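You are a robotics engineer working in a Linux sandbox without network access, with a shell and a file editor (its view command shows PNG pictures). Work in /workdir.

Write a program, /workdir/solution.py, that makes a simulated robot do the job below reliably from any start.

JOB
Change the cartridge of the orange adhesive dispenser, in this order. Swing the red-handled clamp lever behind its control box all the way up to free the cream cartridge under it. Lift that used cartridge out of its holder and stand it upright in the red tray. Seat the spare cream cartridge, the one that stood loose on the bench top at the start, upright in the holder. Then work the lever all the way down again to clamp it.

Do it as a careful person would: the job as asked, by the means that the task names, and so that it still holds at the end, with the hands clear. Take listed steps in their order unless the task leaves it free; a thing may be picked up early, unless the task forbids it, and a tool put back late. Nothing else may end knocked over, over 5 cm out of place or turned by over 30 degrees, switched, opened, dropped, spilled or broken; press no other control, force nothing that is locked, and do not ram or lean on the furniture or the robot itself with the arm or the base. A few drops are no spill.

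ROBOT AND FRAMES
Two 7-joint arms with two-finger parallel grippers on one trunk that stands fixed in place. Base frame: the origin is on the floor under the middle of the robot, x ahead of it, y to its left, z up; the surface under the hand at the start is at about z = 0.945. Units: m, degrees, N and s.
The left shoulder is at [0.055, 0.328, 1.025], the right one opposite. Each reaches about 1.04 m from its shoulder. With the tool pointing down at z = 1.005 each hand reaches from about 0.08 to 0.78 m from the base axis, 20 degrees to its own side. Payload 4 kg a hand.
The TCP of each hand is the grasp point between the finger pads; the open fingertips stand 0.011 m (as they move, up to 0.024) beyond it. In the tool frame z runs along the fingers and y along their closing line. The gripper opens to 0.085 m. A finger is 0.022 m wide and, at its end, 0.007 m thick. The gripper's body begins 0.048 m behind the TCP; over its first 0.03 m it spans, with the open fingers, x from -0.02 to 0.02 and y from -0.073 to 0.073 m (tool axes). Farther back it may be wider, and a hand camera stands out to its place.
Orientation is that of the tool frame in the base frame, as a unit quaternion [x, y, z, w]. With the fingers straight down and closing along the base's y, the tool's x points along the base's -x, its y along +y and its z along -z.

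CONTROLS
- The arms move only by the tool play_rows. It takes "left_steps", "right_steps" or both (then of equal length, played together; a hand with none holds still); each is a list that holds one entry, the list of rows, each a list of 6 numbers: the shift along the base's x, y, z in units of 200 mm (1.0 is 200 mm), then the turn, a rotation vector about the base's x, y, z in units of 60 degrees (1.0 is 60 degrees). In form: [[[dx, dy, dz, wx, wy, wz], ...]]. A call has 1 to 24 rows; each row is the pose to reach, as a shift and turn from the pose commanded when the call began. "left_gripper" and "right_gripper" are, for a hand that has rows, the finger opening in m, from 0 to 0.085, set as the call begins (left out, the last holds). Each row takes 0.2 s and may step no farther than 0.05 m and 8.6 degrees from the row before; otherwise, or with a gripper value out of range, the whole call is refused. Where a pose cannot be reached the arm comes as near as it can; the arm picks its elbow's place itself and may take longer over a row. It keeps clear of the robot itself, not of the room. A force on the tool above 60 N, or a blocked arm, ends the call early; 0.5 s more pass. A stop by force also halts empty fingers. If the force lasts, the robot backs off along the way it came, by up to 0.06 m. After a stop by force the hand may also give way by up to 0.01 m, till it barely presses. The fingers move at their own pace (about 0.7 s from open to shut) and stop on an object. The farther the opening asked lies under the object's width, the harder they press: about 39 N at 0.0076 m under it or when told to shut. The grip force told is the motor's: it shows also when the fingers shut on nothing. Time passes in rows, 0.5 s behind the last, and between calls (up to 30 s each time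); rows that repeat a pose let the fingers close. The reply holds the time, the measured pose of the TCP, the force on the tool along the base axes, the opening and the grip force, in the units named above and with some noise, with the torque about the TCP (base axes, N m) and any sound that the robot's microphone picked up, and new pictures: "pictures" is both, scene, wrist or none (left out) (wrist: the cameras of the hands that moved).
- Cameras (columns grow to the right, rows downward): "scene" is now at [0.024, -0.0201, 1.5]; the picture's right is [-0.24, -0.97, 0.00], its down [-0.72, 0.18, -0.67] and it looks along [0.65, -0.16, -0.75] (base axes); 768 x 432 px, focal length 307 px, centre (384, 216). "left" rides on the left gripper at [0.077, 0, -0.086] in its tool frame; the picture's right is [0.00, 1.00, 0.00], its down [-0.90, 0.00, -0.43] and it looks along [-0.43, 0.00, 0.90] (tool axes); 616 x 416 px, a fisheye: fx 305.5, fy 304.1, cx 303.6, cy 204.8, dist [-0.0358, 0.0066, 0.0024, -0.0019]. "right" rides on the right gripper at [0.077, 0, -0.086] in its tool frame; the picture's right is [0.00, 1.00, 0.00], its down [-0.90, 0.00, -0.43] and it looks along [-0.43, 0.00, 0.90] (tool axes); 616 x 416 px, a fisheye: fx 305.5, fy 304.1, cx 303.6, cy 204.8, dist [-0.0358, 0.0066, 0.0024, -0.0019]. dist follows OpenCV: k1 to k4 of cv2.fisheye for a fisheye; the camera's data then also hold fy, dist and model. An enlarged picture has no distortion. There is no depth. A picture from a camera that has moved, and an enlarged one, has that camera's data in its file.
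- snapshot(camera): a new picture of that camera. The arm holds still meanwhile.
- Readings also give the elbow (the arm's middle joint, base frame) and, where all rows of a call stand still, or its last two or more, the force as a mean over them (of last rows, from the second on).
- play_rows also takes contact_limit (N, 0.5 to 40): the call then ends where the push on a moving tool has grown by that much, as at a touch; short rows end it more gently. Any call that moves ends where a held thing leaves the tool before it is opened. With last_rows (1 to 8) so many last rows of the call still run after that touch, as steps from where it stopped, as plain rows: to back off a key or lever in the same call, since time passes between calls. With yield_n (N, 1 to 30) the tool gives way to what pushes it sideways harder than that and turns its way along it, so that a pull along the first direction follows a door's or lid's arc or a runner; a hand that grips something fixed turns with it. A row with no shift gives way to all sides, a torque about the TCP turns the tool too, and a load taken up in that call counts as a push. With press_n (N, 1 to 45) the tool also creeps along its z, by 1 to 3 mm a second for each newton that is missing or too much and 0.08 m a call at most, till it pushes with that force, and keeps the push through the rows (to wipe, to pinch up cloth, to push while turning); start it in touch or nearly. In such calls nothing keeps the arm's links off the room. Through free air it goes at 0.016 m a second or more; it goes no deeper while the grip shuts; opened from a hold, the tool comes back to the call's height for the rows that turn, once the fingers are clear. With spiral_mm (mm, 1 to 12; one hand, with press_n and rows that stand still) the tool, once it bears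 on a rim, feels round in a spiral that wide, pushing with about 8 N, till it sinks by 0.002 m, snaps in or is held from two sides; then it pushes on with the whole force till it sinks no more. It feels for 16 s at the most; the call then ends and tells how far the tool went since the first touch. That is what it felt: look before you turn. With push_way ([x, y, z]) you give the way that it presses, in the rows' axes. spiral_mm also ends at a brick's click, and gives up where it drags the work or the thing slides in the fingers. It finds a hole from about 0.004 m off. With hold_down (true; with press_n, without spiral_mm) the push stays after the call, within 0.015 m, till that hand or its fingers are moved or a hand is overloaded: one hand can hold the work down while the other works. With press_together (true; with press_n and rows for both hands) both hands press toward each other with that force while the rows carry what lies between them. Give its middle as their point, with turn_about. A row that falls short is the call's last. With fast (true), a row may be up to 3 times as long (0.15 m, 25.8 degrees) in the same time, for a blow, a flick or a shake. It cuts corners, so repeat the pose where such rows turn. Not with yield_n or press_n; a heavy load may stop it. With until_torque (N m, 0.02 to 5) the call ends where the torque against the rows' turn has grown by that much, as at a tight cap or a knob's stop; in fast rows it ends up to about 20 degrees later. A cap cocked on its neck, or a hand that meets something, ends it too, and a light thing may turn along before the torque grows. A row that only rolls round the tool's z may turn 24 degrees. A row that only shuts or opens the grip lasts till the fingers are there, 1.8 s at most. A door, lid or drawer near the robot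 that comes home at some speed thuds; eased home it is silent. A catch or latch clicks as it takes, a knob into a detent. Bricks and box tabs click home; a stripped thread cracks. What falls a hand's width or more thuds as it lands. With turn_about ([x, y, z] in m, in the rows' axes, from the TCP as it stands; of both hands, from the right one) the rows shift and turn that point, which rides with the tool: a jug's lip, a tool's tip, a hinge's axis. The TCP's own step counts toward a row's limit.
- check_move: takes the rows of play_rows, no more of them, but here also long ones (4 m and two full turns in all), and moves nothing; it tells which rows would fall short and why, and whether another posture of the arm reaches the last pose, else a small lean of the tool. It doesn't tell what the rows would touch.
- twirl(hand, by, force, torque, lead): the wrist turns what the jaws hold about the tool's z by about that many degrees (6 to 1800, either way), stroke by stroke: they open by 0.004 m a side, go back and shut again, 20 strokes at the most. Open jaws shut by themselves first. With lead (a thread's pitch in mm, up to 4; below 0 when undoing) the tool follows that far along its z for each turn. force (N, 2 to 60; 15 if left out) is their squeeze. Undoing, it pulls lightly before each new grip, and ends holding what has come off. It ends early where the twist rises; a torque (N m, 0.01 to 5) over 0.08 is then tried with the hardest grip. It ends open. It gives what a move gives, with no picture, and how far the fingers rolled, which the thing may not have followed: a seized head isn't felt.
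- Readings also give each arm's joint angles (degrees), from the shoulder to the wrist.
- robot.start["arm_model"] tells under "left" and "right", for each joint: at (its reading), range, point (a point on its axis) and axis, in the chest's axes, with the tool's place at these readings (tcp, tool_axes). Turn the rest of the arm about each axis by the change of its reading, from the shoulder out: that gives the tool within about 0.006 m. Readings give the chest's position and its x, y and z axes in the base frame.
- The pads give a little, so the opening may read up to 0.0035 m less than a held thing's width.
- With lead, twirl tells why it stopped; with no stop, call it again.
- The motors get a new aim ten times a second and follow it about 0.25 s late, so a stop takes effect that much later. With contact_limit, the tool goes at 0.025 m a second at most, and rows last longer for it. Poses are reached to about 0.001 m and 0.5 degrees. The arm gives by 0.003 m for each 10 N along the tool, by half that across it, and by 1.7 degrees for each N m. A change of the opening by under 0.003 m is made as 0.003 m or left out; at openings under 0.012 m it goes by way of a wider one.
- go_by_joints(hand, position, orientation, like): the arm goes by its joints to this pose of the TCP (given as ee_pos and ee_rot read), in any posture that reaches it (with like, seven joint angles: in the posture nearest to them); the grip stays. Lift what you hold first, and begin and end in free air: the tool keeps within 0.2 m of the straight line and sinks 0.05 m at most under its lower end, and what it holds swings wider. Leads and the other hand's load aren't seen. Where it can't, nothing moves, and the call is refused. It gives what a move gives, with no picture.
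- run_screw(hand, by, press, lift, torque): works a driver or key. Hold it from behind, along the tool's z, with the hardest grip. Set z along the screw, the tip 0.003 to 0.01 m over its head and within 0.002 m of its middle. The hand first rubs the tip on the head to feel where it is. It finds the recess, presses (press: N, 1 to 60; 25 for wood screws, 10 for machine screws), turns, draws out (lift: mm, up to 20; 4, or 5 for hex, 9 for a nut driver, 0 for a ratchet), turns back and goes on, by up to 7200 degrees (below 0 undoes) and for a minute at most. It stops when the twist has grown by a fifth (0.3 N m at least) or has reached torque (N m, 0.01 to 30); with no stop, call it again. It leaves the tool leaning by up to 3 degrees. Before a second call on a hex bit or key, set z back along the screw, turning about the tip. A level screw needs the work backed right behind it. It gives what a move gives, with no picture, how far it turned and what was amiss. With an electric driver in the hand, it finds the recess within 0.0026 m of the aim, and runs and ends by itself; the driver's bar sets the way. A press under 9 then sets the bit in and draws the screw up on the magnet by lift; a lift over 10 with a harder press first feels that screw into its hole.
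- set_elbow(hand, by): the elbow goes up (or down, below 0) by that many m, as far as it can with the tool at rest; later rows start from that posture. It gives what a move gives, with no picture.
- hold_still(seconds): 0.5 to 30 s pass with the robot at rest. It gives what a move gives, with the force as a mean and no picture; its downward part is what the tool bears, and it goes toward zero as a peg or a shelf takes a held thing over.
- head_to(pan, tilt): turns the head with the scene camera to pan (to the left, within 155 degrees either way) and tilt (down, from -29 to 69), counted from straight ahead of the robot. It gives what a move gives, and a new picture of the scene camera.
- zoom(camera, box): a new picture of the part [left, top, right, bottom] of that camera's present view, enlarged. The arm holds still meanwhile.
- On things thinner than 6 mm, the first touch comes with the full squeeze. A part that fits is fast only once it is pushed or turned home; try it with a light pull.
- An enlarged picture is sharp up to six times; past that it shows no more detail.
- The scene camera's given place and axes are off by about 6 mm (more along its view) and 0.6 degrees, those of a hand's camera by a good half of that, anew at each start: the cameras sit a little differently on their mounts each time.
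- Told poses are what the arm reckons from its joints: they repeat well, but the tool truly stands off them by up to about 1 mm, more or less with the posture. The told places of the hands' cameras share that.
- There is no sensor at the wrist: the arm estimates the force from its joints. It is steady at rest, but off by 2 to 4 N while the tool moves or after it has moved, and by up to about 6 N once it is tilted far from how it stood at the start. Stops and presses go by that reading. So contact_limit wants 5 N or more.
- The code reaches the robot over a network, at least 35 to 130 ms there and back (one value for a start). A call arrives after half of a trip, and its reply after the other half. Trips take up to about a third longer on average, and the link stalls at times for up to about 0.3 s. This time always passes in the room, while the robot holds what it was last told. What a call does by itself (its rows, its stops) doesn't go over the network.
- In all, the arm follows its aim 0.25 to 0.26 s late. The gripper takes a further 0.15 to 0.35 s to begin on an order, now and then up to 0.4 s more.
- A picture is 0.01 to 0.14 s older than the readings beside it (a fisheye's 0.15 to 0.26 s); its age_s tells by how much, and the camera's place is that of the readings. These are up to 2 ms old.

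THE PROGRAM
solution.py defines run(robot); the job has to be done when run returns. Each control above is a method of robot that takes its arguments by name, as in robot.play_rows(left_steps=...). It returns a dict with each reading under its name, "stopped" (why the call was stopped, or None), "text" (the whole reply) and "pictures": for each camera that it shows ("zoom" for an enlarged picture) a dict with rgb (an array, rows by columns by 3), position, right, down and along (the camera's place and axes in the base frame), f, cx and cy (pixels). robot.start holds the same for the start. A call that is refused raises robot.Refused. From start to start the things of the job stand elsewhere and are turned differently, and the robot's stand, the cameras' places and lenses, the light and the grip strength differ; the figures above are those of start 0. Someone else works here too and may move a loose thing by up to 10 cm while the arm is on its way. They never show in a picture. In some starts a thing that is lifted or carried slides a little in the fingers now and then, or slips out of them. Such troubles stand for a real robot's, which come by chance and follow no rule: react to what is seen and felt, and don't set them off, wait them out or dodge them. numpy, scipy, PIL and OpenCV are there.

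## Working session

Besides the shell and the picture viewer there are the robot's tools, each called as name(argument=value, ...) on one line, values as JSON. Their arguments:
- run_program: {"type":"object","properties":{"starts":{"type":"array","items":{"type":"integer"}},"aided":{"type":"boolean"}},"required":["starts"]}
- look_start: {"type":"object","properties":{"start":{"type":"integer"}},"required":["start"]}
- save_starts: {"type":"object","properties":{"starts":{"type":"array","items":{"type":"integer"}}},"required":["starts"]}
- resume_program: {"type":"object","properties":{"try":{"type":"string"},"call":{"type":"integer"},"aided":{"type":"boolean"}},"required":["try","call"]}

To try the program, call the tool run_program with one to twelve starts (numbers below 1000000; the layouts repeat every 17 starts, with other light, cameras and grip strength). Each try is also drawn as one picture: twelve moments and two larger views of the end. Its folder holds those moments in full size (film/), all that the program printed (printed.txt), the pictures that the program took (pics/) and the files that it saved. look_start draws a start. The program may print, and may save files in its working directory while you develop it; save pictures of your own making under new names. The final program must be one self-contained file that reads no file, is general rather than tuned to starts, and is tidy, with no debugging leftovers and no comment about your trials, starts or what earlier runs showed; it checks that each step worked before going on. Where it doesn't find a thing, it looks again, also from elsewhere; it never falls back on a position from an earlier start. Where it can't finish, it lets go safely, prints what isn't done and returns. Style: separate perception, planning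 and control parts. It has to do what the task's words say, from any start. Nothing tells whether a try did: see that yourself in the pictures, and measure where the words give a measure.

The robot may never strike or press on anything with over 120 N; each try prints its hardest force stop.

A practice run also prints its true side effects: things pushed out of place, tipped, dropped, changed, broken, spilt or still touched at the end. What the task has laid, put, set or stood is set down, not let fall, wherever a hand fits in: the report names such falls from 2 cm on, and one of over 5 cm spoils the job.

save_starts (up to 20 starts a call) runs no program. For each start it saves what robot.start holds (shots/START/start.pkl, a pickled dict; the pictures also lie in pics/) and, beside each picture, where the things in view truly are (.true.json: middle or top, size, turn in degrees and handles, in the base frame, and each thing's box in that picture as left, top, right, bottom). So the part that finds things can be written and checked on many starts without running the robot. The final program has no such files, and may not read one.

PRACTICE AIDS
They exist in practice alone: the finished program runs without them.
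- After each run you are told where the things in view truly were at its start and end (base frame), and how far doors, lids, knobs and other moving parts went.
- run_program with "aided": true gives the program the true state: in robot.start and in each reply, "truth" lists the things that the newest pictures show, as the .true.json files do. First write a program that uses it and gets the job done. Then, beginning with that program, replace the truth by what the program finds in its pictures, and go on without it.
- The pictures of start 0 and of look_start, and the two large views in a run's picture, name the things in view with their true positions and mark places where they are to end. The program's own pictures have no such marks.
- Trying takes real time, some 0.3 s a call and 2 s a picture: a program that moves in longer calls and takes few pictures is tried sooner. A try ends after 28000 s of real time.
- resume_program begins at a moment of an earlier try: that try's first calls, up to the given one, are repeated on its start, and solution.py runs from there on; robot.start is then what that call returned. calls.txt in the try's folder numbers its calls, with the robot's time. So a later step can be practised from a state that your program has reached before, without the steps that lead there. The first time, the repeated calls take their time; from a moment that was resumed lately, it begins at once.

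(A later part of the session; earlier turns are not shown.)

View /workdir/pics/m0.png

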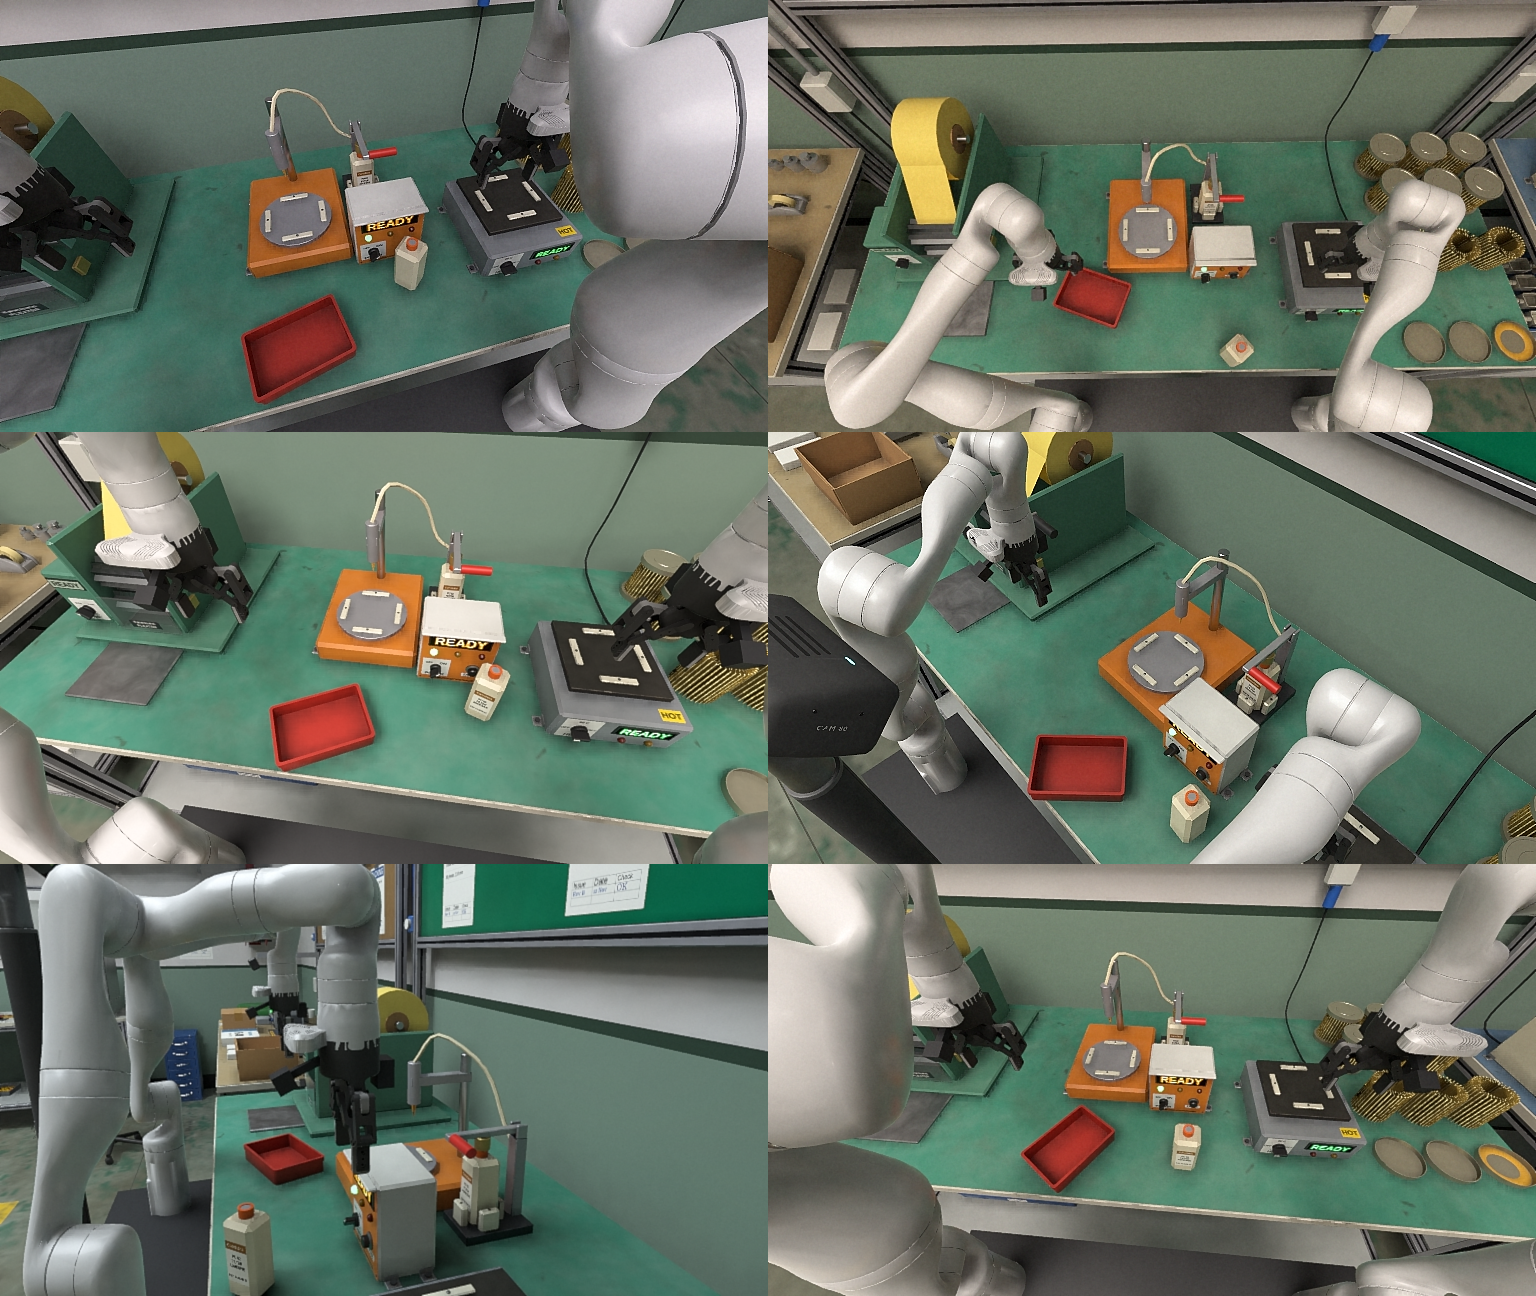

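View /workdir/pics/m1.png

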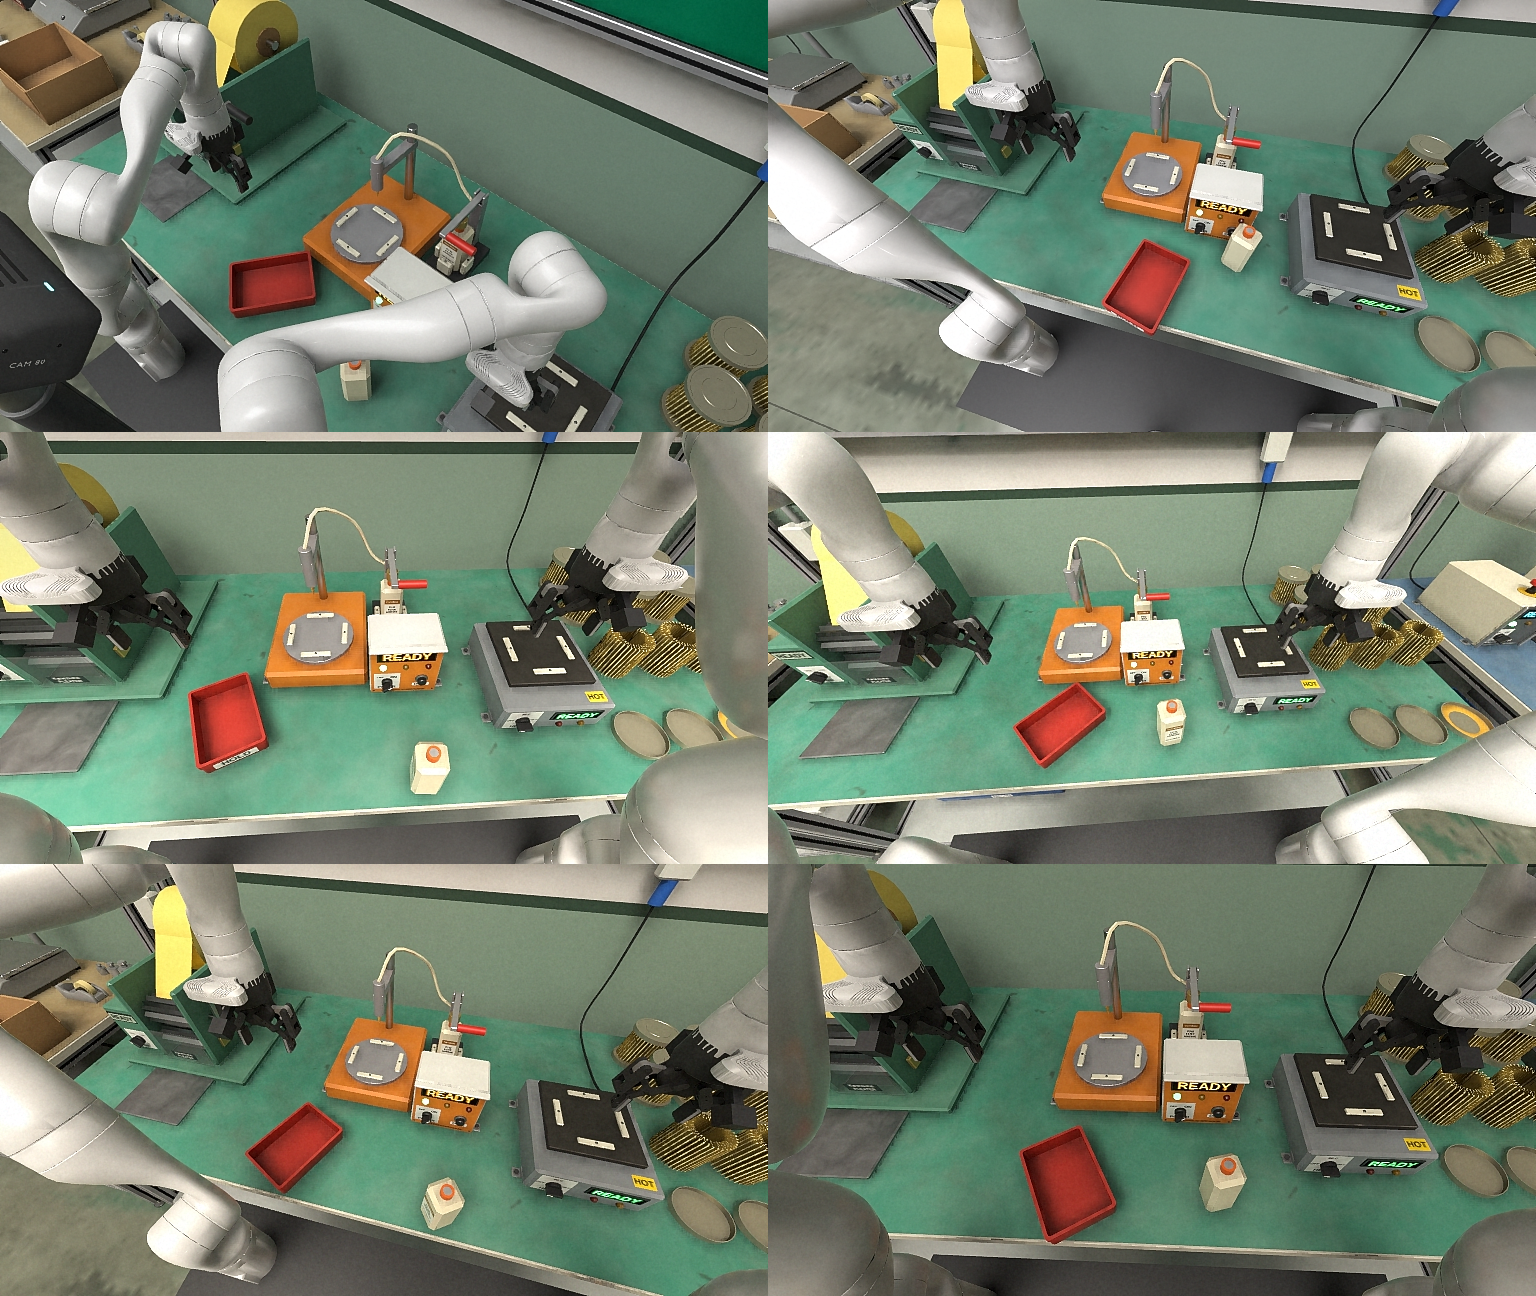

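View /workdir/pics/m2.png

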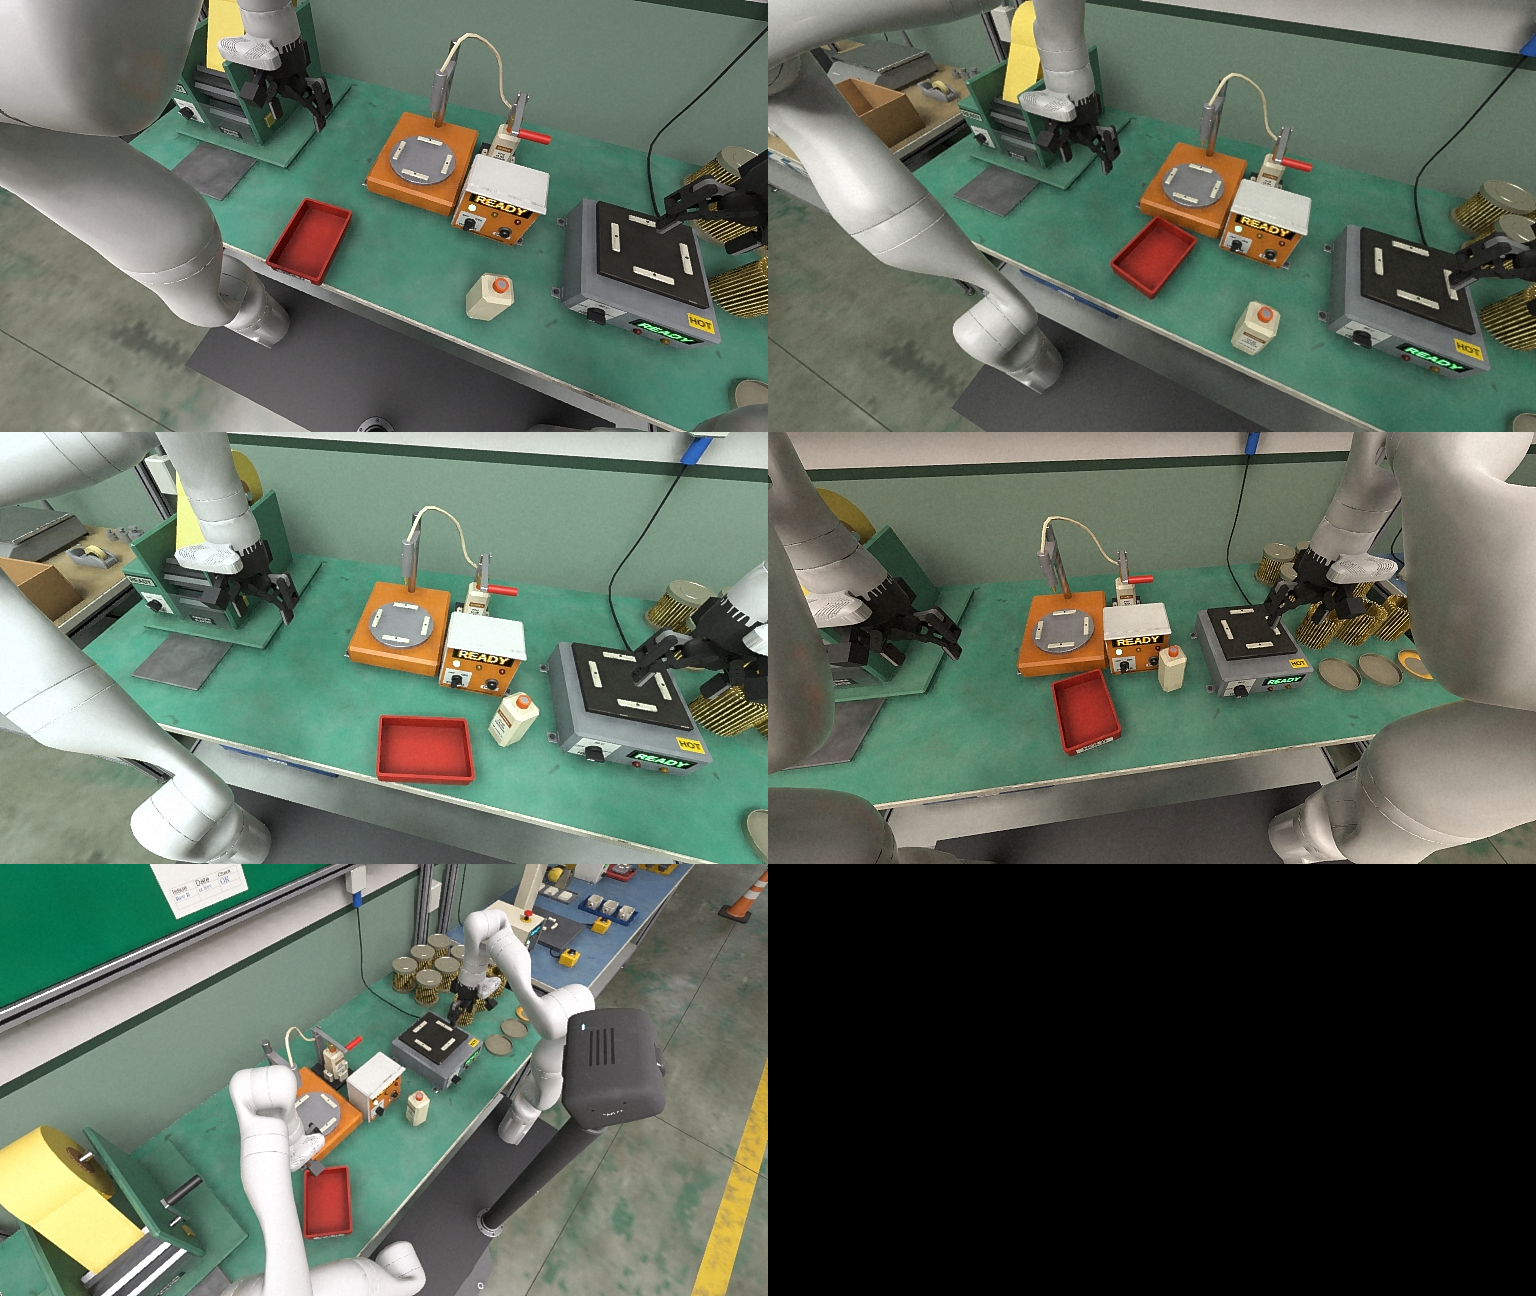

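```bash
cd /workdir; python3 -c "
import json,pickle
for s in range(17):
    d=pickle.load(open(f'shots/{s}/start.pkl','rb'))
    print('=====',s,d['left_ee_pos'],d['right_ee_pos'],d['right_ee_rot'],d['chest position'],d.get('head pan, tilt'),d['pictures']['scene']['position'],d['pictures']['scene']['f'],d['pictures']['left']['f'], d['right_joint angles'],d['left_joint angles'])
    seen=set()
    for c in ['scene','left','right']:
      for t in json.load(open(f'shots/{s}/pics/000_{c}.true.json'))['things']:
        t.pop('box',None)
        k=json.dumps(t)
        if k in seen: continue
        seen.add(k)
        if 'lever' in t['name']: print('   lever',t['handles'],t['axis'],t['pivot'],t['now'])
        elif 'cartridge' in t['name']: print('   cart',t['centre'],t['size'],t['yaw'],t['foot_top_z'])
        elif 'parts tray' in t['name']: print('   tray',t['centre'],t['size'],t['yaw'])
        elif 'holder' in t['name']: print('   holder',t['top'],t['size'],t['yaw'])
"
python3 -c "
import pickle,numpy as np
for s in range(17):
    d=pickle.load(open(f'/workdir/shots/{s}/start.pkl','rb'))
    print(s,list(d.keys())[-5:], list(d['pictures'].keys()), {k:(v['rgb'].shape, v.get('model'), v['f'], v['cx'], v['cy']) for k,v in d['pictures'].items()})
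"
```

```text
===== 0 [0.373, 0.335, 1.1293] [0.3738, -0.3359, 1.1295] [0.001, 1.0, 0.002, 0.001] [0.0001, 0.0, 1.0248] [-14.1, 48.2] [ 0.024  -0.0201  1.5   ] 306.9 305.5 [-108.3, -18.7, -79.3, 89.9, -18.6, 93.5, -151.7] [-106.4, -14.5, -83.4, 89.9, -14.5, 91.8, -157.2]
   lever [[0.598, -0.166, 1.055]] [0.0, -1.0, 0.0] [0.735, -0.12, 1.055] 100.1
   cart [0.66, -0.12, 0.953] [0.056, 0.056, 0.145] -90.0 [0.88, 1.025]
   cart [0.363, -0.163, 0.932] [0.056, 0.056, 0.145] 44.0 [0.86, 1.005]
   holder [0.66, -0.12, 0.88] [0.062, 0.062] -90.0
   tray [0.264, 0.093, 0.88] [0.128, 0.188, 0.04] -167.0
===== 1 [0.3738, 0.3348, 1.1296] [0.3735, -0.3355, 1.1292] [0.0, 1.0, 0.001, 0.0] [0.0, -0.0001, 1.0247] None [0.0908 0.1009 2.0059] 395.1 305.5 [-107.8, -17.9, -80.0, 89.9, -17.8, 93.2, -152.7] [106.0, -29.7, 68.8, 92.8, 27.7, 97.7, 144.2]
   lever [[0.598, -0.116, 1.055]] [0.0, -1.0, 0.0] [0.735, -0.07, 1.055] 100.1
   cart [0.66, -0.07, 0.953] [0.056, 0.056, 0.145] -90.0 [0.88, 1.025]
   cart [0.215, -0.108, 0.932] [0.056, 0.056, 0.145] 39.0 [0.86, 1.005]
   holder [0.66, -0.07, 0.88] [0.062, 0.062] -90.0
   tray [0.376, 0.28, 0.88] [0.128, 0.188, 0.04] 160.0
===== 2 [0.3738, 0.3352, 1.1298] [0.3738, -0.3349, 1.1293] [0.0, 1.0, 0.0, 0.001] [0.0001, 0.0001, 1.0247] [7.9, 50.0] [0.024  0.0111 1.4975] 325.8 305.5 [-109.2, -21.1, -77.1, 89.8, -20.6, 94.7, -148.8] [-64.3, 34.4, -109.6, 89.8, 32.8, 101.0, 138.1]
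   lever [[0.648, -0.116, 1.055]] [0.0, -1.0, 0.0] [0.785, -0.07, 1.055] 100.1
   cart [0.71, -0.07, 0.953] [0.056, 0.056, 0.145] -90.0 [0.88, 1.025]
   cart [0.414, -0.148, 0.932] [0.056, 0.056, 0.145] -112.0 [0.86, 1.005]
   holder [0.71, -0.07, 0.88] [0.062, 0.062] -90.0
   tray [0.319, 0.179, 0.88] [0.128, 0.188, 0.04] -154.0
===== 3 [0.3741, 0.3351, 1.1294] [0.3734, -0.3359, 1.129] [0.001, 1.0, 0.0, 0.0] [-0.0001, 0.0001, 1.0248] None [ 0.0171 -0.4006  1.9038] 531.5 305.5 [80.7, -7.4, 74.2, 92.9, 7.1, 89.1, 173.2] [-108.5, -19.7, -78.4, 89.8, -19.4, 94.0, -150.5]
   lever [[0.598, -0.116, 1.055]] [0.0, -1.0, 0.0] [0.735, -0.07, 1.055] 100.1
   cart [0.66, -0.07, 0.953] [0.056, 0.056, 0.145] -90.0 [0.88, 1.025]
   cart [0.343, -0.167, 0.932] [0.056, 0.056, 0.145] 173.0 [0.86, 1.005]
   holder [0.66, -0.07, 0.88] [0.062, 0.062] -90.0
   tray [0.262, 0.067, 0.88] [0.128, 0.188, 0.04] -134.0
===== 4 [0.3737, 0.3352, 1.1293] [0.3741, -0.3356, 1.1293] [0.001, 1.0, -0.003, 0.0] [-0.0, 0.0, 1.0249] None [ 0.2399 -0.8884  1.3704] 483.5 305.5 [-108.2, -19.0, -79.3, 89.8, -18.4, 93.5, -151.8] [-109.6, -21.9, -76.4, 89.8, -21.4, 95.1, -147.7]
   lever [[0.598, -0.216, 1.055]] [0.0, -1.0, 0.0] [0.735, -0.17, 1.055] 100.1
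   cart [0.66, -0.17, 0.953] [0.056, 0.056, 0.145] -90.0 [0.88, 1.025]
   cart [0.238, -0.213, 0.932] [0.056, 0.056, 0.145] -43.0 [0.86, 1.005]
   holder [0.66, -0.17, 0.88] [0.062, 0.062] -90.0
   tray [0.338, 0.233, 0.88] [0.128, 0.188, 0.04] -161.0
===== 5 [0.3739, 0.3357, 1.1297] [0.3732, -0.3355, 1.1288] [0.0, 1.0, 0.0, 0.0] [-0.0001, 0.0001, 1.0249] [5.0, 48.2] [0.0262 0.0073 1.5   ] 270.1 305.5 [80.7, -7.4, 74.2, 92.9, 7.1, 89.1, 173.2] [-108.4, -19.7, -78.3, 89.8, -19.3, 93.9, -150.6]
   lever [[0.648, -0.066, 1.055]] [0.0, -1.0, 0.0] [0.785, -0.02, 1.055] 100.1
   cart [0.71, -0.02, 0.953] [0.056, 0.056, 0.145] -90.0 [0.88, 1.025]
   cart [0.335, -0.052, 0.932] [0.056, 0.056, 0.145] -92.0 [0.86, 1.005]
   tray [0.34, 0.23, 0.88] [0.128, 0.188, 0.04] -125.0
===== 6 [0.3736, 0.3355, 1.1291] [0.3736, -0.3358, 1.1291] [0.0, 1.0, 0.001, 0.0] [0.0, 0.0001, 1.0248] None [ 0.0466 -0.3754  1.8911] 495.1 305.5 [-108.3, -18.8, -79.3, 89.9, -18.5, 93.5, -151.6] [-109.7, -22.0, -76.3, 89.9, -21.4, 95.1, -147.8]
   lever [[0.598, -0.116, 1.055]] [0.0, -1.0, 0.0] [0.735, -0.07, 1.055] 100.1
   cart [0.66, -0.07, 0.953] [0.056, 0.056, 0.145] -90.0 [0.88, 1.025]
   cart [0.284, -0.099, 0.932] [0.056, 0.056, 0.145] 45.0 [0.86, 1.005]
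   holder [0.66, -0.07, 0.88] [0.062, 0.062] -90.0
   tray [0.33, 0.213, 0.88] [0.128, 0.188, 0.04] 52.0
===== 7 [0.3735, 0.3359, 1.1299] [0.3734, -0.3362, 1.1292] [0.0, 1.0, 0.001, 0.0] [-0.0002, 0.0002, 1.0248] [15.1, 54.3] [0.0176 0.0198 1.4915] 271.0 305.5 [-108.3, -18.7, -79.3, 89.8, -18.5, 93.6, -151.6] [108.0, -32.3, 67.2, 92.7, 29.8, 99.5, 140.9]
   lever [[0.598, -0.066, 1.055]] [0.0, -1.0, 0.0] [0.735, -0.02, 1.055] 100.1
   cart [0.66, -0.02, 0.953] [0.056, 0.056, 0.145] -90.0 [0.88, 1.025]
   cart [0.374, -0.096, 0.932] [0.056, 0.056, 0.145] -24.0 [0.86, 1.005]
   holder [0.66, -0.02, 0.88] [0.062, 0.062] -90.0
   tray [0.25, 0.098, 0.88] [0.128, 0.188, 0.04] -104.0
===== 8 [0.3734, 0.3355, 1.1292] [0.3735, -0.3357, 1.1289] [0.0, 1.0, 0.0, 0.0] [0.0, -0.0, 1.0247] [-3.2, 49.7] [ 0.0249 -0.0046  1.4979] 301.4 305.5 [-107.8, -17.9, -80.0, 89.9, -17.7, 93.2, -152.8] [-106.7, -15.3, -82.6, 89.9, -15.2, 92.1, -156.2]
   lever [[0.598, -0.116, 1.055]] [0.0, -1.0, 0.0] [0.735, -0.07, 1.055] 100.1
   cart [0.66, -0.07, 0.953] [0.056, 0.056, 0.145] -90.0 [0.88, 1.025]
   cart [0.22, -0.107, 0.932] [0.056, 0.056, 0.145] 177.0 [0.86, 1.005]
   holder [0.66, -0.07, 0.88] [0.062, 0.062] -90.0
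   tray [0.364, 0.308, 0.88] [0.128, 0.188, 0.04] -66.0
===== 9 [0.3737, 0.3357, 1.1293] [0.3736, -0.3355, 1.1291] [0.001, 1.0, 0.0, 0.0] [0.0, -0.0, 1.0247] [-4.1, 46.8] [ 0.0277 -0.0059  1.5021] 263.4 305.5 [104.6, -28.0, 69.9, 92.9, 26.4, 96.7, 146.2] [-70.1, 25.6, -102.0, 89.9, 25.2, 95.3, 149.3]
   lever [[0.648, -0.066, 1.055]] [0.0, -1.0, 0.0] [0.785, -0.02, 1.055] 100.1
   cart [0.71, -0.02, 0.953] [0.056, 0.056, 0.145] -90.0 [0.88, 1.025]
   cart [0.322, -0.067, 0.932] [0.056, 0.056, 0.145] -81.0 [0.86, 1.005]
   tray [0.366, 0.206, 0.88] [0.128, 0.188, 0.04] 42.0
===== 10 [0.3739, 0.3354, 1.1294] [0.3738, -0.3357, 1.1295] [-0.001, 1.0, 0.001, 0.001] [0.0001, 0.0001, 1.0248] [13.6, 49.8] [0.0227 0.019  1.4977] 287.3 305.5 [-107.8, -17.9, -80.0, 89.8, -17.8, 93.2, -152.7] [106.0, -29.7, 68.9, 92.8, 27.8, 97.7, 144.2]
   lever [[0.598, -0.066, 1.055]] [0.0, -1.0, 0.0] [0.735, -0.02, 1.055] 100.1
   cart [0.66, -0.02, 0.953] [0.056, 0.056, 0.145] -90.0 [0.88, 1.025]
   cart [0.215, -0.05, 0.932] [0.056, 0.056, 0.145] -147.0 [0.86, 1.005]
   holder [0.66, -0.02, 0.88] [0.062, 0.062] -90.0
   tray [0.287, 0.298, 0.88] [0.128, 0.188, 0.04] 64.0
===== 11 [0.3739, 0.3351, 1.1294] [0.3739, -0.336, 1.129] [-0.001, 1.0, 0.0, 0.001] [0.0001, -0.0, 1.0247] [2.0, 50.6] [0.0242 0.0027 1.4966] 327.1 305.5 [-107.8, -18.0, -80.0, 89.9, -17.7, 93.0, -152.7] [-108.3, -19.3, -78.8, 89.8, -19.0, 93.8, -151.1]
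   lever [[0.598, -0.116, 1.055]] [0.0, -1.0, 0.0] [0.735, -0.07, 1.055] 100.1
   cart [0.66, -0.07, 0.953] [0.056, 0.056, 0.145] -90.0 [0.88, 1.025]
   cart [0.263, -0.114, 0.932] [0.056, 0.056, 0.145] 105.0 [0.86, 1.005]
   holder [0.66, -0.07, 0.88] [0.062, 0.062] -90.0
   tray [0.276, 0.176, 0.88] [0.128, 0.188, 0.04] 120.0
===== 12 [0.3736, 0.3347, 1.1292] [0.3739, -0.3349, 1.129] [-0.001, 1.0, 0.0, 0.001] [-0.0001, 0.0, 1.0247] [21.4, 57.2] [0.0119 0.0266 1.4877] 285.1 305.5 [-108.0, -18.8, -79.1, 89.9, -18.6, 93.5, -151.6] [-106.3, -14.6, -83.3, 89.9, -14.5, 91.7, -157.2]
   lever [[0.598, -0.116, 1.055]] [0.0, -1.0, 0.0] [0.735, -0.07, 1.055] 100.1
   cart [0.66, -0.07, 0.953] [0.056, 0.056, 0.145] -90.0 [0.88, 1.025]
   cart [0.252, -0.114, 0.932] [0.056, 0.056, 0.145] 14.0 [0.86, 1.005]
   holder [0.66, -0.07, 0.88] [0.062, 0.062] -90.0
   tray [0.254, 0.292, 0.88] [0.128, 0.188, 0.04] -87.0
===== 13 [0.3734, 0.335, 1.1288] [0.3733, -0.3354, 1.1295] [0.0, 1.0, 0.0, 0.0] [0.0001, -0.0002, 1.0247] [24.3, 49.7] [0.0179 0.0334 1.4979] 290.3 305.5 [80.7, -7.4, 74.2, 92.9, 7.1, 89.1, 173.2] [103.7, -27.1, 70.5, 92.9, 25.4, 96.0, 147.6]
   lever [[0.648, -0.066, 1.055]] [0.0, -1.0, 0.0] [0.785, -0.02, 1.055] 100.1
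   cart [0.71, -0.02, 0.953] [0.056, 0.056, 0.145] -90.0 [0.88, 1.025]
   cart [0.277, -0.074, 0.932] [0.056, 0.056, 0.145] -92.0 [0.86, 1.005]
   holder [0.71, -0.02, 0.88] [0.062, 0.062] -90.0
   tray [0.377, 0.184, 0.88] [0.128, 0.188, 0.04] 77.0
===== 14 [0.3735, 0.3354, 1.129] [0.3736, -0.3353, 1.1291] [0.0, 1.0, 0.0, 0.0] [0.0001, -0.0001, 1.0246] [14.2, 48.7] [0.0235 0.0201 1.4993] 303.8 305.5 [104.6, -28.1, 69.9, 92.9, 26.4, 96.7, 146.2] [113.1, -37.8, 63.3, 92.8, 34.4, 103.8, 133.5]
   lever [[0.648, -0.116, 1.055]] [0.0, -1.0, 0.0] [0.785, -0.07, 1.055] 100.1
   cart [0.71, -0.07, 0.953] [0.056, 0.056, 0.145] -90.0 [0.88, 1.025]
   cart [0.383, -0.164, 0.932] [0.056, 0.056, 0.145] -144.0 [0.86, 1.005]
   holder [0.71, -0.07, 0.88] [0.062, 0.062] -90.0
   tray [0.297, 0.006, 0.88] [0.128, 0.188, 0.04] 11.0
===== 15 [0.3738, 0.3352, 1.1284] [0.373, -0.3362, 1.1293] [0.001, 1.0, -0.001, 0.0] [-0.0, 0.0001, 1.0247] [-7.2, 49.2] [ 0.025  -0.0102  1.4986] 268.3 305.5 [-107.8, -17.9, -80.0, 89.8, -17.6, 93.2, -152.8] [-109.5, -21.7, -76.6, 90.0, -21.1, 94.8, -148.3]
   lever [[0.648, -0.066, 1.055]] [0.0, -1.0, 0.0] [0.785, -0.02, 1.055] 100.1
   cart [0.71, -0.02, 0.953] [0.056, 0.056, 0.145] -90.0 [0.88, 1.025]
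   cart [0.433, -0.115, 0.932] [0.056, 0.056, 0.145] 103.0 [0.86, 1.005]
   holder [0.71, -0.02, 0.88] [0.062, 0.062] -90.0
   tray [0.372, 0.111, 0.88] [0.128, 0.188, 0.04] -76.0
===== 16 [0.374, 0.3357, 1.1293] [0.3742, -0.3351, 1.1296] [0.0, 1.0, 0.0, 0.001] [0.0, -0.0002, 1.0248] None [0.006 0.452 1.909] 347.4 305.5 [-108.1, -18.8, -79.2, 89.8, -18.6, 93.5, -151.7] [-66.6, 31.2, -106.8, 89.9, 30.2, 98.7, 142.1]
   lever [[0.598, -0.066, 1.055]] [0.0, -1.0, 0.0] [0.735, -0.02, 1.055] 100.1
   cart [0.66, -0.02, 0.953] [0.056, 0.056, 0.145] -90.0 [0.88, 1.025]
   cart [0.326, -0.078, 0.932] [0.056, 0.056, 0.145] 166.0 [0.86, 1.005]
   holder [0.66, -0.02, 0.88] [0.062, 0.062] -90.0
   tray [0.334, 0.322, 0.88] [0.128, 0.188, 0.04] -131.0
0 ['chest position', 'chest axes', 'head pan, tilt', 'pictures', 'arm_model'] ['scene', 'right', 'left'] {'scene': ((432, 768, 3), None, 306.9, 384.0, 216.0), 'right': ((416, 616, 3), 'fisheye', 305.5, 303.6, 204.8), 'left': ((416, 616, 3), 'fisheye', 305.5, 303.6, 204.8)}
1 ['right_elbow', 'chest position', 'chest axes', 'pictures', 'arm_model'] ['scene', 'right', 'left'] {'scene': ((432, 768, 3), None, 395.1, 384.0, 216.0), 'right': ((416, 616, 3), 'fisheye', 305.5, 303.6, 204.8), 'left': ((416, 616, 3), 'fisheye', 305.5, 303.6, 204.8)}
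2 ['chest position', 'chest axes', 'head pan, tilt', 'pictures', 'arm_model'] ['scene', 'right', 'left'] {'scene': ((432, 768, 3), None, 325.8, 384.0, 216.0), 'right': ((416, 616, 3), 'fisheye', 305.5, 303.6, 204.8), 'left': ((416, 616, 3), 'fisheye', 305.5, 303.6, 204.8)}
3 ['right_elbow', 'chest position', 'chest axes', 'pictures', 'arm_model'] ['scene', 'right', 'left'] {'scene': ((432, 768, 3), None, 531.5, 384.0, 216.0), 'right': ((416, 616, 3), 'fisheye', 305.5, 303.6, 204.8), 'left': ((416, 616, 3), 'fisheye', 305.5, 303.6, 204.8)}
4 ['right_elbow', 'chest position', 'chest axes', 'pictures', 'arm_model'] ['scene', 'right', 'left'] {'scene': ((432, 768, 3), None, 483.5, 384.0, 216.0), 'right': ((416, 616, 3), 'fisheye', 305.5, 303.6, 204.8), 'left': ((416, 616, 3), 'fisheye', 305.5, 303.6, 204.8)}
5 ['chest position', 'chest axes', 'head pan, tilt', 'pictures', 'arm_model'] ['scene', 'right', 'left'] {'scene': ((432, 768, 3), None, 270.1, 384.0, 216.0), 'right': ((416, 616, 3), 'fisheye', 305.5, 303.6, 204.8), 'left': ((416, 616, 3), 'fisheye', 305.5, 303.6, 204.8)}
6 ['right_elbow', 'chest position', 'chest axes', 'pictures', 'arm_model'] ['scene', 'right', 'left'] {'scene': ((432, 768, 3), None, 495.1, 384.0, 216.0), 'right': ((416, 616, 3), 'fisheye', 305.5, 303.6, 204.8), 'left': ((416, 616, 3), 'fisheye', 305.5, 303.6, 204.8)}
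7 ['chest position', 'chest axes', 'head pan, tilt', 'pictures', 'arm_model'] ['scene', 'right', 'left'] {'scene': ((432, 768, 3), None, 271.0, 384.0, 216.0), 'right': ((416, 616, 3), 'fisheye', 305.5, 303.6, 204.8), 'left': ((416, 616, 3), 'fisheye', 305.5, 303.6, 204.8)}
8 ['chest position', 'chest axes', 'head pan, tilt', 'pictures', 'arm_model'] ['scene', 'right', 'left'] {'scene': ((432, 768, 3), None, 301.4, 384.0, 216.0), 'right': ((416, 616, 3), 'fisheye', 305.5, 303.6, 204.8), 'left': ((416, 616, 3), 'fisheye', 305.5, 303.6, 204.8)}
9 ['chest position', 'chest axes', 'head pan, tilt', 'pictures', 'arm_model'] ['scene', 'right', 'left'] {'scene': ((432, 768, 3), None, 263.4, 384.0, 216.0), 'right': ((416, 616, 3), 'fisheye', 305.5, 303.6, 204.8), 'left': ((416, 616, 3), 'fisheye', 305.5, 303.6, 204.8)}
10 ['chest position', 'chest axes', 'head pan, tilt', 'pictures', 'arm_model'] ['scene', 'right', 'left'] {'scene': ((432, 768, 3), None, 287.3, 384.0, 216.0), 'right': ((416, 616, 3), 'fisheye', 305.5, 303.6, 204.8), 'left': ((416, 616, 3), 'fisheye', 305.5, 303.6, 204.8)}
11 ['chest position', 'chest axes', 'head pan, tilt', 'pictures', 'arm_model'] ['scene', 'right', 'left'] {'scene': ((432, 768, 3), None, 327.1, 384.0, 216.0), 'right': ((416, 616, 3), 'fisheye', 305.5, 303.6, 204.8), 'left': ((416, 616, 3), 'fisheye', 305.5, 303.6, 204.8)}
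12 ['chest position', 'chest axes', 'head pan, tilt', 'pictures', 'arm_model'] ['scene', 'right', 'left'] {'scene': ((432, 768, 3), None, 285.1, 384.0, 216.0), 'right': ((416, 616, 3), 'fisheye', 305.5, 303.6, 204.8), 'left': ((416, 616, 3), 'fisheye', 305.5, 303.6, 204.8)}
13 ['chest position', 'chest axes', 'head pan, tilt', 'pictures', 'arm_model'] ['scene', 'right', 'left'] {'scene': ((432, 768, 3), None, 290.3, 384.0, 216.0), 'right': ((416, 616, 3), 'fisheye', 305.5, 303.6, 204.8), 'left': ((416, 616, 3), 'fisheye', 305.5, 303.6, 204.8)}
14 ['chest position', 'chest axes', 'head pan, tilt', 'pictures', 'arm_model'] ['scene', 'right', 'left'] {'scene': ((432, 768, 3), None, 303.8, 384.0, 216.0), 'right': ((416, 616, 3), 'fisheye', 305.5, 303.6, 204.8), 'left': ((416, 616, 3), 'fisheye', 305.5, 303.6, 204.8)}
15 ['chest position', 'chest axes', 'head pan, tilt', 'pictures', 'arm_model'] ['scene', 'right', 'left'] {'scene': ((432, 768, 3), None, 268.3, 384.0, 216.0), 'right': ((416, 616, 3), 'fisheye', 305.5, 303.6, 204.8), 'left': ((416, 616, 3), 'fisheye', 305.5, 303.6, 204.8)}
16 ['right_elbow', 'chest position', 'chest axes', 'pictures', 'arm_model'] ['scene', 'right', 'left'] {'scene': ((432, 768, 3), None, 347.4, 384.0, 216.0), 'right': ((416, 616, 3), 'fisheye', 305.5, 303.6, 204.8), 'left': ((416, 616, 3), 'fisheye', 305.5, 303.6, 204.8)}
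```

```bash
cd /workdir; python3 -c "
from PIL import Image
a=Image.open('shots/4/pics/000_scene.png').crop((320,150,560,420)).resize((960,1080),Image.LANCZOS)
b=Image.open('shots/3/pics/000_scene.png').crop((380,100,560,370)).resize((720,1080),Image.LANCZOS)
im=Image.new('RGB',(1680,1080)); im.paste(a,(0,0)); im.paste(b,(960,0)); im.save('pics/a.png')
"
```

```text
(no output)
```

View /workdir/pics/a.png

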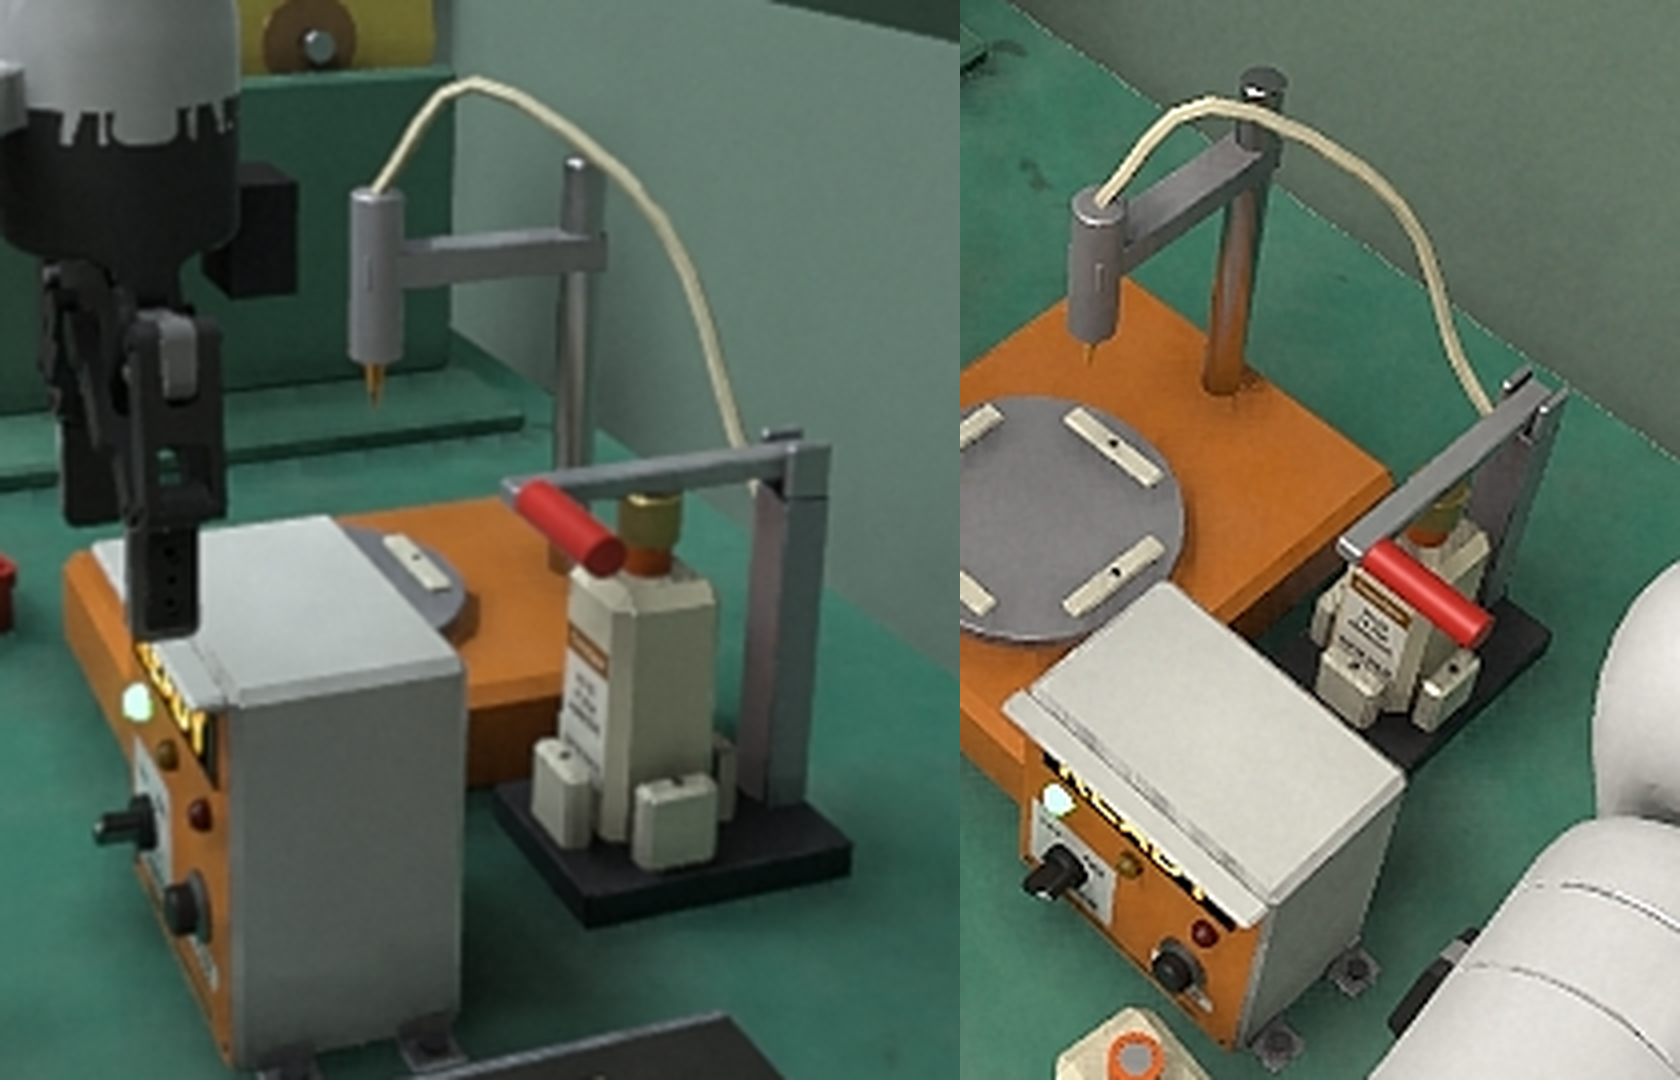

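```bash
mkdir -p /workdir/dev; cd /workdir/dev; cat > kin.py <<'EOF'
import numpy as np, pickle
from scipy.spatial.transform import Rotation as Rot
from scipy.optimize import least_squares
class Arm:
    def __init__(s,start,hand):
        m=start['arm_model'][hand]
        s.at=np.array(m['at']); s.rng=np.array(m['range']); s.pt=np.array(m['point']); s.ax=np.array(m['axis']); s.ax/=np.linalg.norm(s.ax,axis=1)[:,None]
        s.tcp=np.array(m['tcp']); s.R0=Rot.from_matrix(np.array(m['tool_axes']).T).as_matrix(); s.c=np.array(start['chest position'])
    def fk(s,q):
        R=np.eye(3); t=np.zeros(3); pts=[]
        for i in range(7):
            pts.append(R@s.pt[i]+t+s.c)
            Ri=Rot.from_rotvec(s.ax[i]*np.radians(q[i]-s.at[i])).as_matrix()
            t=R@(s.pt[i]-Ri@s.pt[i])+t; R=R@Ri
        return R@s.tcp+t+s.c,R@s.R0,np.array(pts)
    def ik(s,p,R,q0,w=None):
        q0=np.array(q0,float)
        def f(q):
            pp,RR,_=s.fk(q)
            return np.r_[(pp-p)*1000,Rot.from_matrix(RR@R.T).as_rotvec()*300,(q-q0)*0.002,q[2]*0.05]
        r=least_squares(f,np.clip(q0,s.rng[:,0]+1,s.rng[:,1]-1),bounds=(s.rng[:,0],s.rng[:,1]))
        return r.x,np.abs(r.fun[:6]).max()
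def tool(yaw=0,lean=0,roll=0):
    return (Rot.from_euler('z',yaw,degrees=True)*Rot.from_euler('y',-lean,degrees=True)*Rot.from_euler('z',roll,degrees=True)).as_matrix()@np.diag([-1,1,-1.])
if __name__=='__main__':
    np.set_printoptions(precision=3,suppress=True,linewidth=150)
    st=pickle.load(open('../shots/0/start.pkl','rb'))
    A=Arm(st,'right')
    q0=[20,20,0,90,0,70,150]
    for n,p,R in [('start',[.373,-.335,1.13],tool()),('survey',[.42,-.08,1.28],tool()),('survey',[.42,-.08,1.28],tool(-20)),('hold',[.66,-.17,.99],tool(0,20)),('hold',[.71,-.02,.99],tool(0,20)),('hold',[.71,-.02,1.15],tool(0,20)),
        ('lev',[.6,-.21,1.055],tool(0,50,-90)),('lev',[.65,-.066,1.055],tool(0,50,-90)),('lev',[.81,-.066,1.19],tool(0,15,-90)),('lev',[.81,-.066,1.26],tool(0,15,-90)),('lev',[.81,-.066,1.19],tool(0,35,-90)),
        ('spare',[.215,-.108,.97],tool(0,20)),('spare',[.215,-.108,.97],tool(-60,20)),('spare',[.215,-.108,.97],tool(30,20)),('spare',[.238,-.213,.97],tool(0,20)),('spare',[.238,-.213,1.15],tool(0,20)),('spare',[.238,-.213,.97],tool(-60,20)),('spare',[.43,-.115,.97],tool(0,20)),
        ('tray',[.33,.32,.975],tool(30,20)),('tray',[.25,.29,.975],tool(30,20)),('tray',[.25,.1,1.15],tool(0,20))]:
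        q,e=A.ik(np.array(p),R,q0); print(n,p,q.round(0),round(e,2),A.fk(q)[2][3],A.fk(q)[2][5])
EOF
python3 kin.py
```

```text
start [0.373, -0.335, 1.13] [ 75.  -6.  71.  93.   6.  89. 175.] 0.23 [ 0.06  -0.369  1.444] [ 0.373 -0.335  1.44 ]
survey [0.42, -0.08, 1.28] [ 34.  20.  -0.  40.   0. 117. 145.] 12.98 [ 0.183 -0.252  1.42 ] [ 0.403 -0.092  1.576]
survey [0.42, -0.08, 1.28] [ 34.  20.  -0.  40.   0. 117. 125.] 12.98 [ 0.183 -0.252  1.42 ] [ 0.403 -0.092  1.576]
hold [0.66, -0.17, 0.99] [ 18.  32.   0.  77.   8.  52. 159.] 0.0 [ 0.273 -0.267  1.382] [ 0.554 -0.17   1.281]
hold [0.71, -0.02, 0.99] [ 30.  48.   0.  47.  10.  68. 148.] 0.0 [ 0.335 -0.18   1.306] [ 0.604 -0.02   1.281]
hold [0.71, -0.02, 1.15] [ 30.  55.  13.   2.  -3. 103. 155.] 7.54 [ 0.363 -0.163  1.264] [ 0.591 -0.027  1.433]
lev [0.6, -0.21, 1.055] [ 21.  10.   0. 116.  70.  17.   6.] 0.0 [ 0.129 -0.309  1.439] [ 0.363 -0.21   1.254]
lev [0.65, -0.066, 1.055] [37. 24.  0. 96. 61. 31.  7.] 0.0 [ 0.198 -0.234  1.411] [ 0.413 -0.066  1.254]
lev [0.81, -0.066, 1.19] [ 24.  55.  87.   2. -80.  99.  71.] 57.82 [ 0.384 -0.2    1.26 ] [ 0.628 -0.105  1.434]
lev [0.81, -0.066, 1.26] [ 24.  51.  97.   2. -90.  99.  72.] 77.4 [ 0.368 -0.206  1.284] [ 0.598 -0.116  1.478]
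lev [0.81, -0.066, 1.19] [25. 55. 17.  2. -3. 88. 70.] 10.1 [ 0.377 -0.189  1.263] [ 0.616 -0.074  1.432]
spare [0.215, -0.108, 0.97] [ 77.  -4.  -0. 130.  25.  52.  88.] 0.0 [ 0.059 -0.358  1.445] [ 0.109 -0.108  1.261]
spare [0.215, -0.108, 0.97] [ 72.  10.  -0. 115.  16.  70.  41.] 0.0 [ 0.087 -0.264  1.439] [ 0.162 -0.016  1.261]
spare [0.215, -0.108, 0.97] [ 69. -11.  -0. 135.  19.  41. 128.] 0.0 [ 0.037 -0.406  1.438] [ 0.123 -0.161  1.261]
spare [0.238, -0.213, 0.97] [ 58. -18.  -0. 140.  22.  50. 109.] 0.0 [-0.006 -0.443  1.425] [ 0.132 -0.213  1.261]
spare [0.238, -0.213, 1.15] [ 57. -25.  -0. 108.  17.  85. 123.] 0.0 [-0.03  -0.48   1.407] [ 0.132 -0.213  1.441]
spare [0.238, -0.213, 0.97] [ 59.  -2.  -0. 127.  19.  65.  51.] 0.0 [ 0.059 -0.342  1.445] [ 0.185 -0.121  1.261]
spare [0.43, -0.115, 0.97] [ 39.  11.  -0. 113.  19.  42. 128.] 0.0 [ 0.126 -0.284  1.438] [ 0.324 -0.115  1.261]
tray [0.33, 0.32, 0.975] [ 73.  48.   0.  50.  15.  68. 133.] 0.0 [ 0.155 -0.033  1.308] [0.238 0.267 1.266]
tray [0.25, 0.29, 0.975] [ 80.  40.  -0.  65.  17.  63. 124.] 0.0 [ 0.112 -0.064  1.346] [0.158 0.237 1.266]
tray [0.25, 0.1, 1.15] [ 79.  17.  -0.  70.  20.  89. 101.] 0.0 [ 0.09  -0.209  1.427] [0.144 0.1   1.441]
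```

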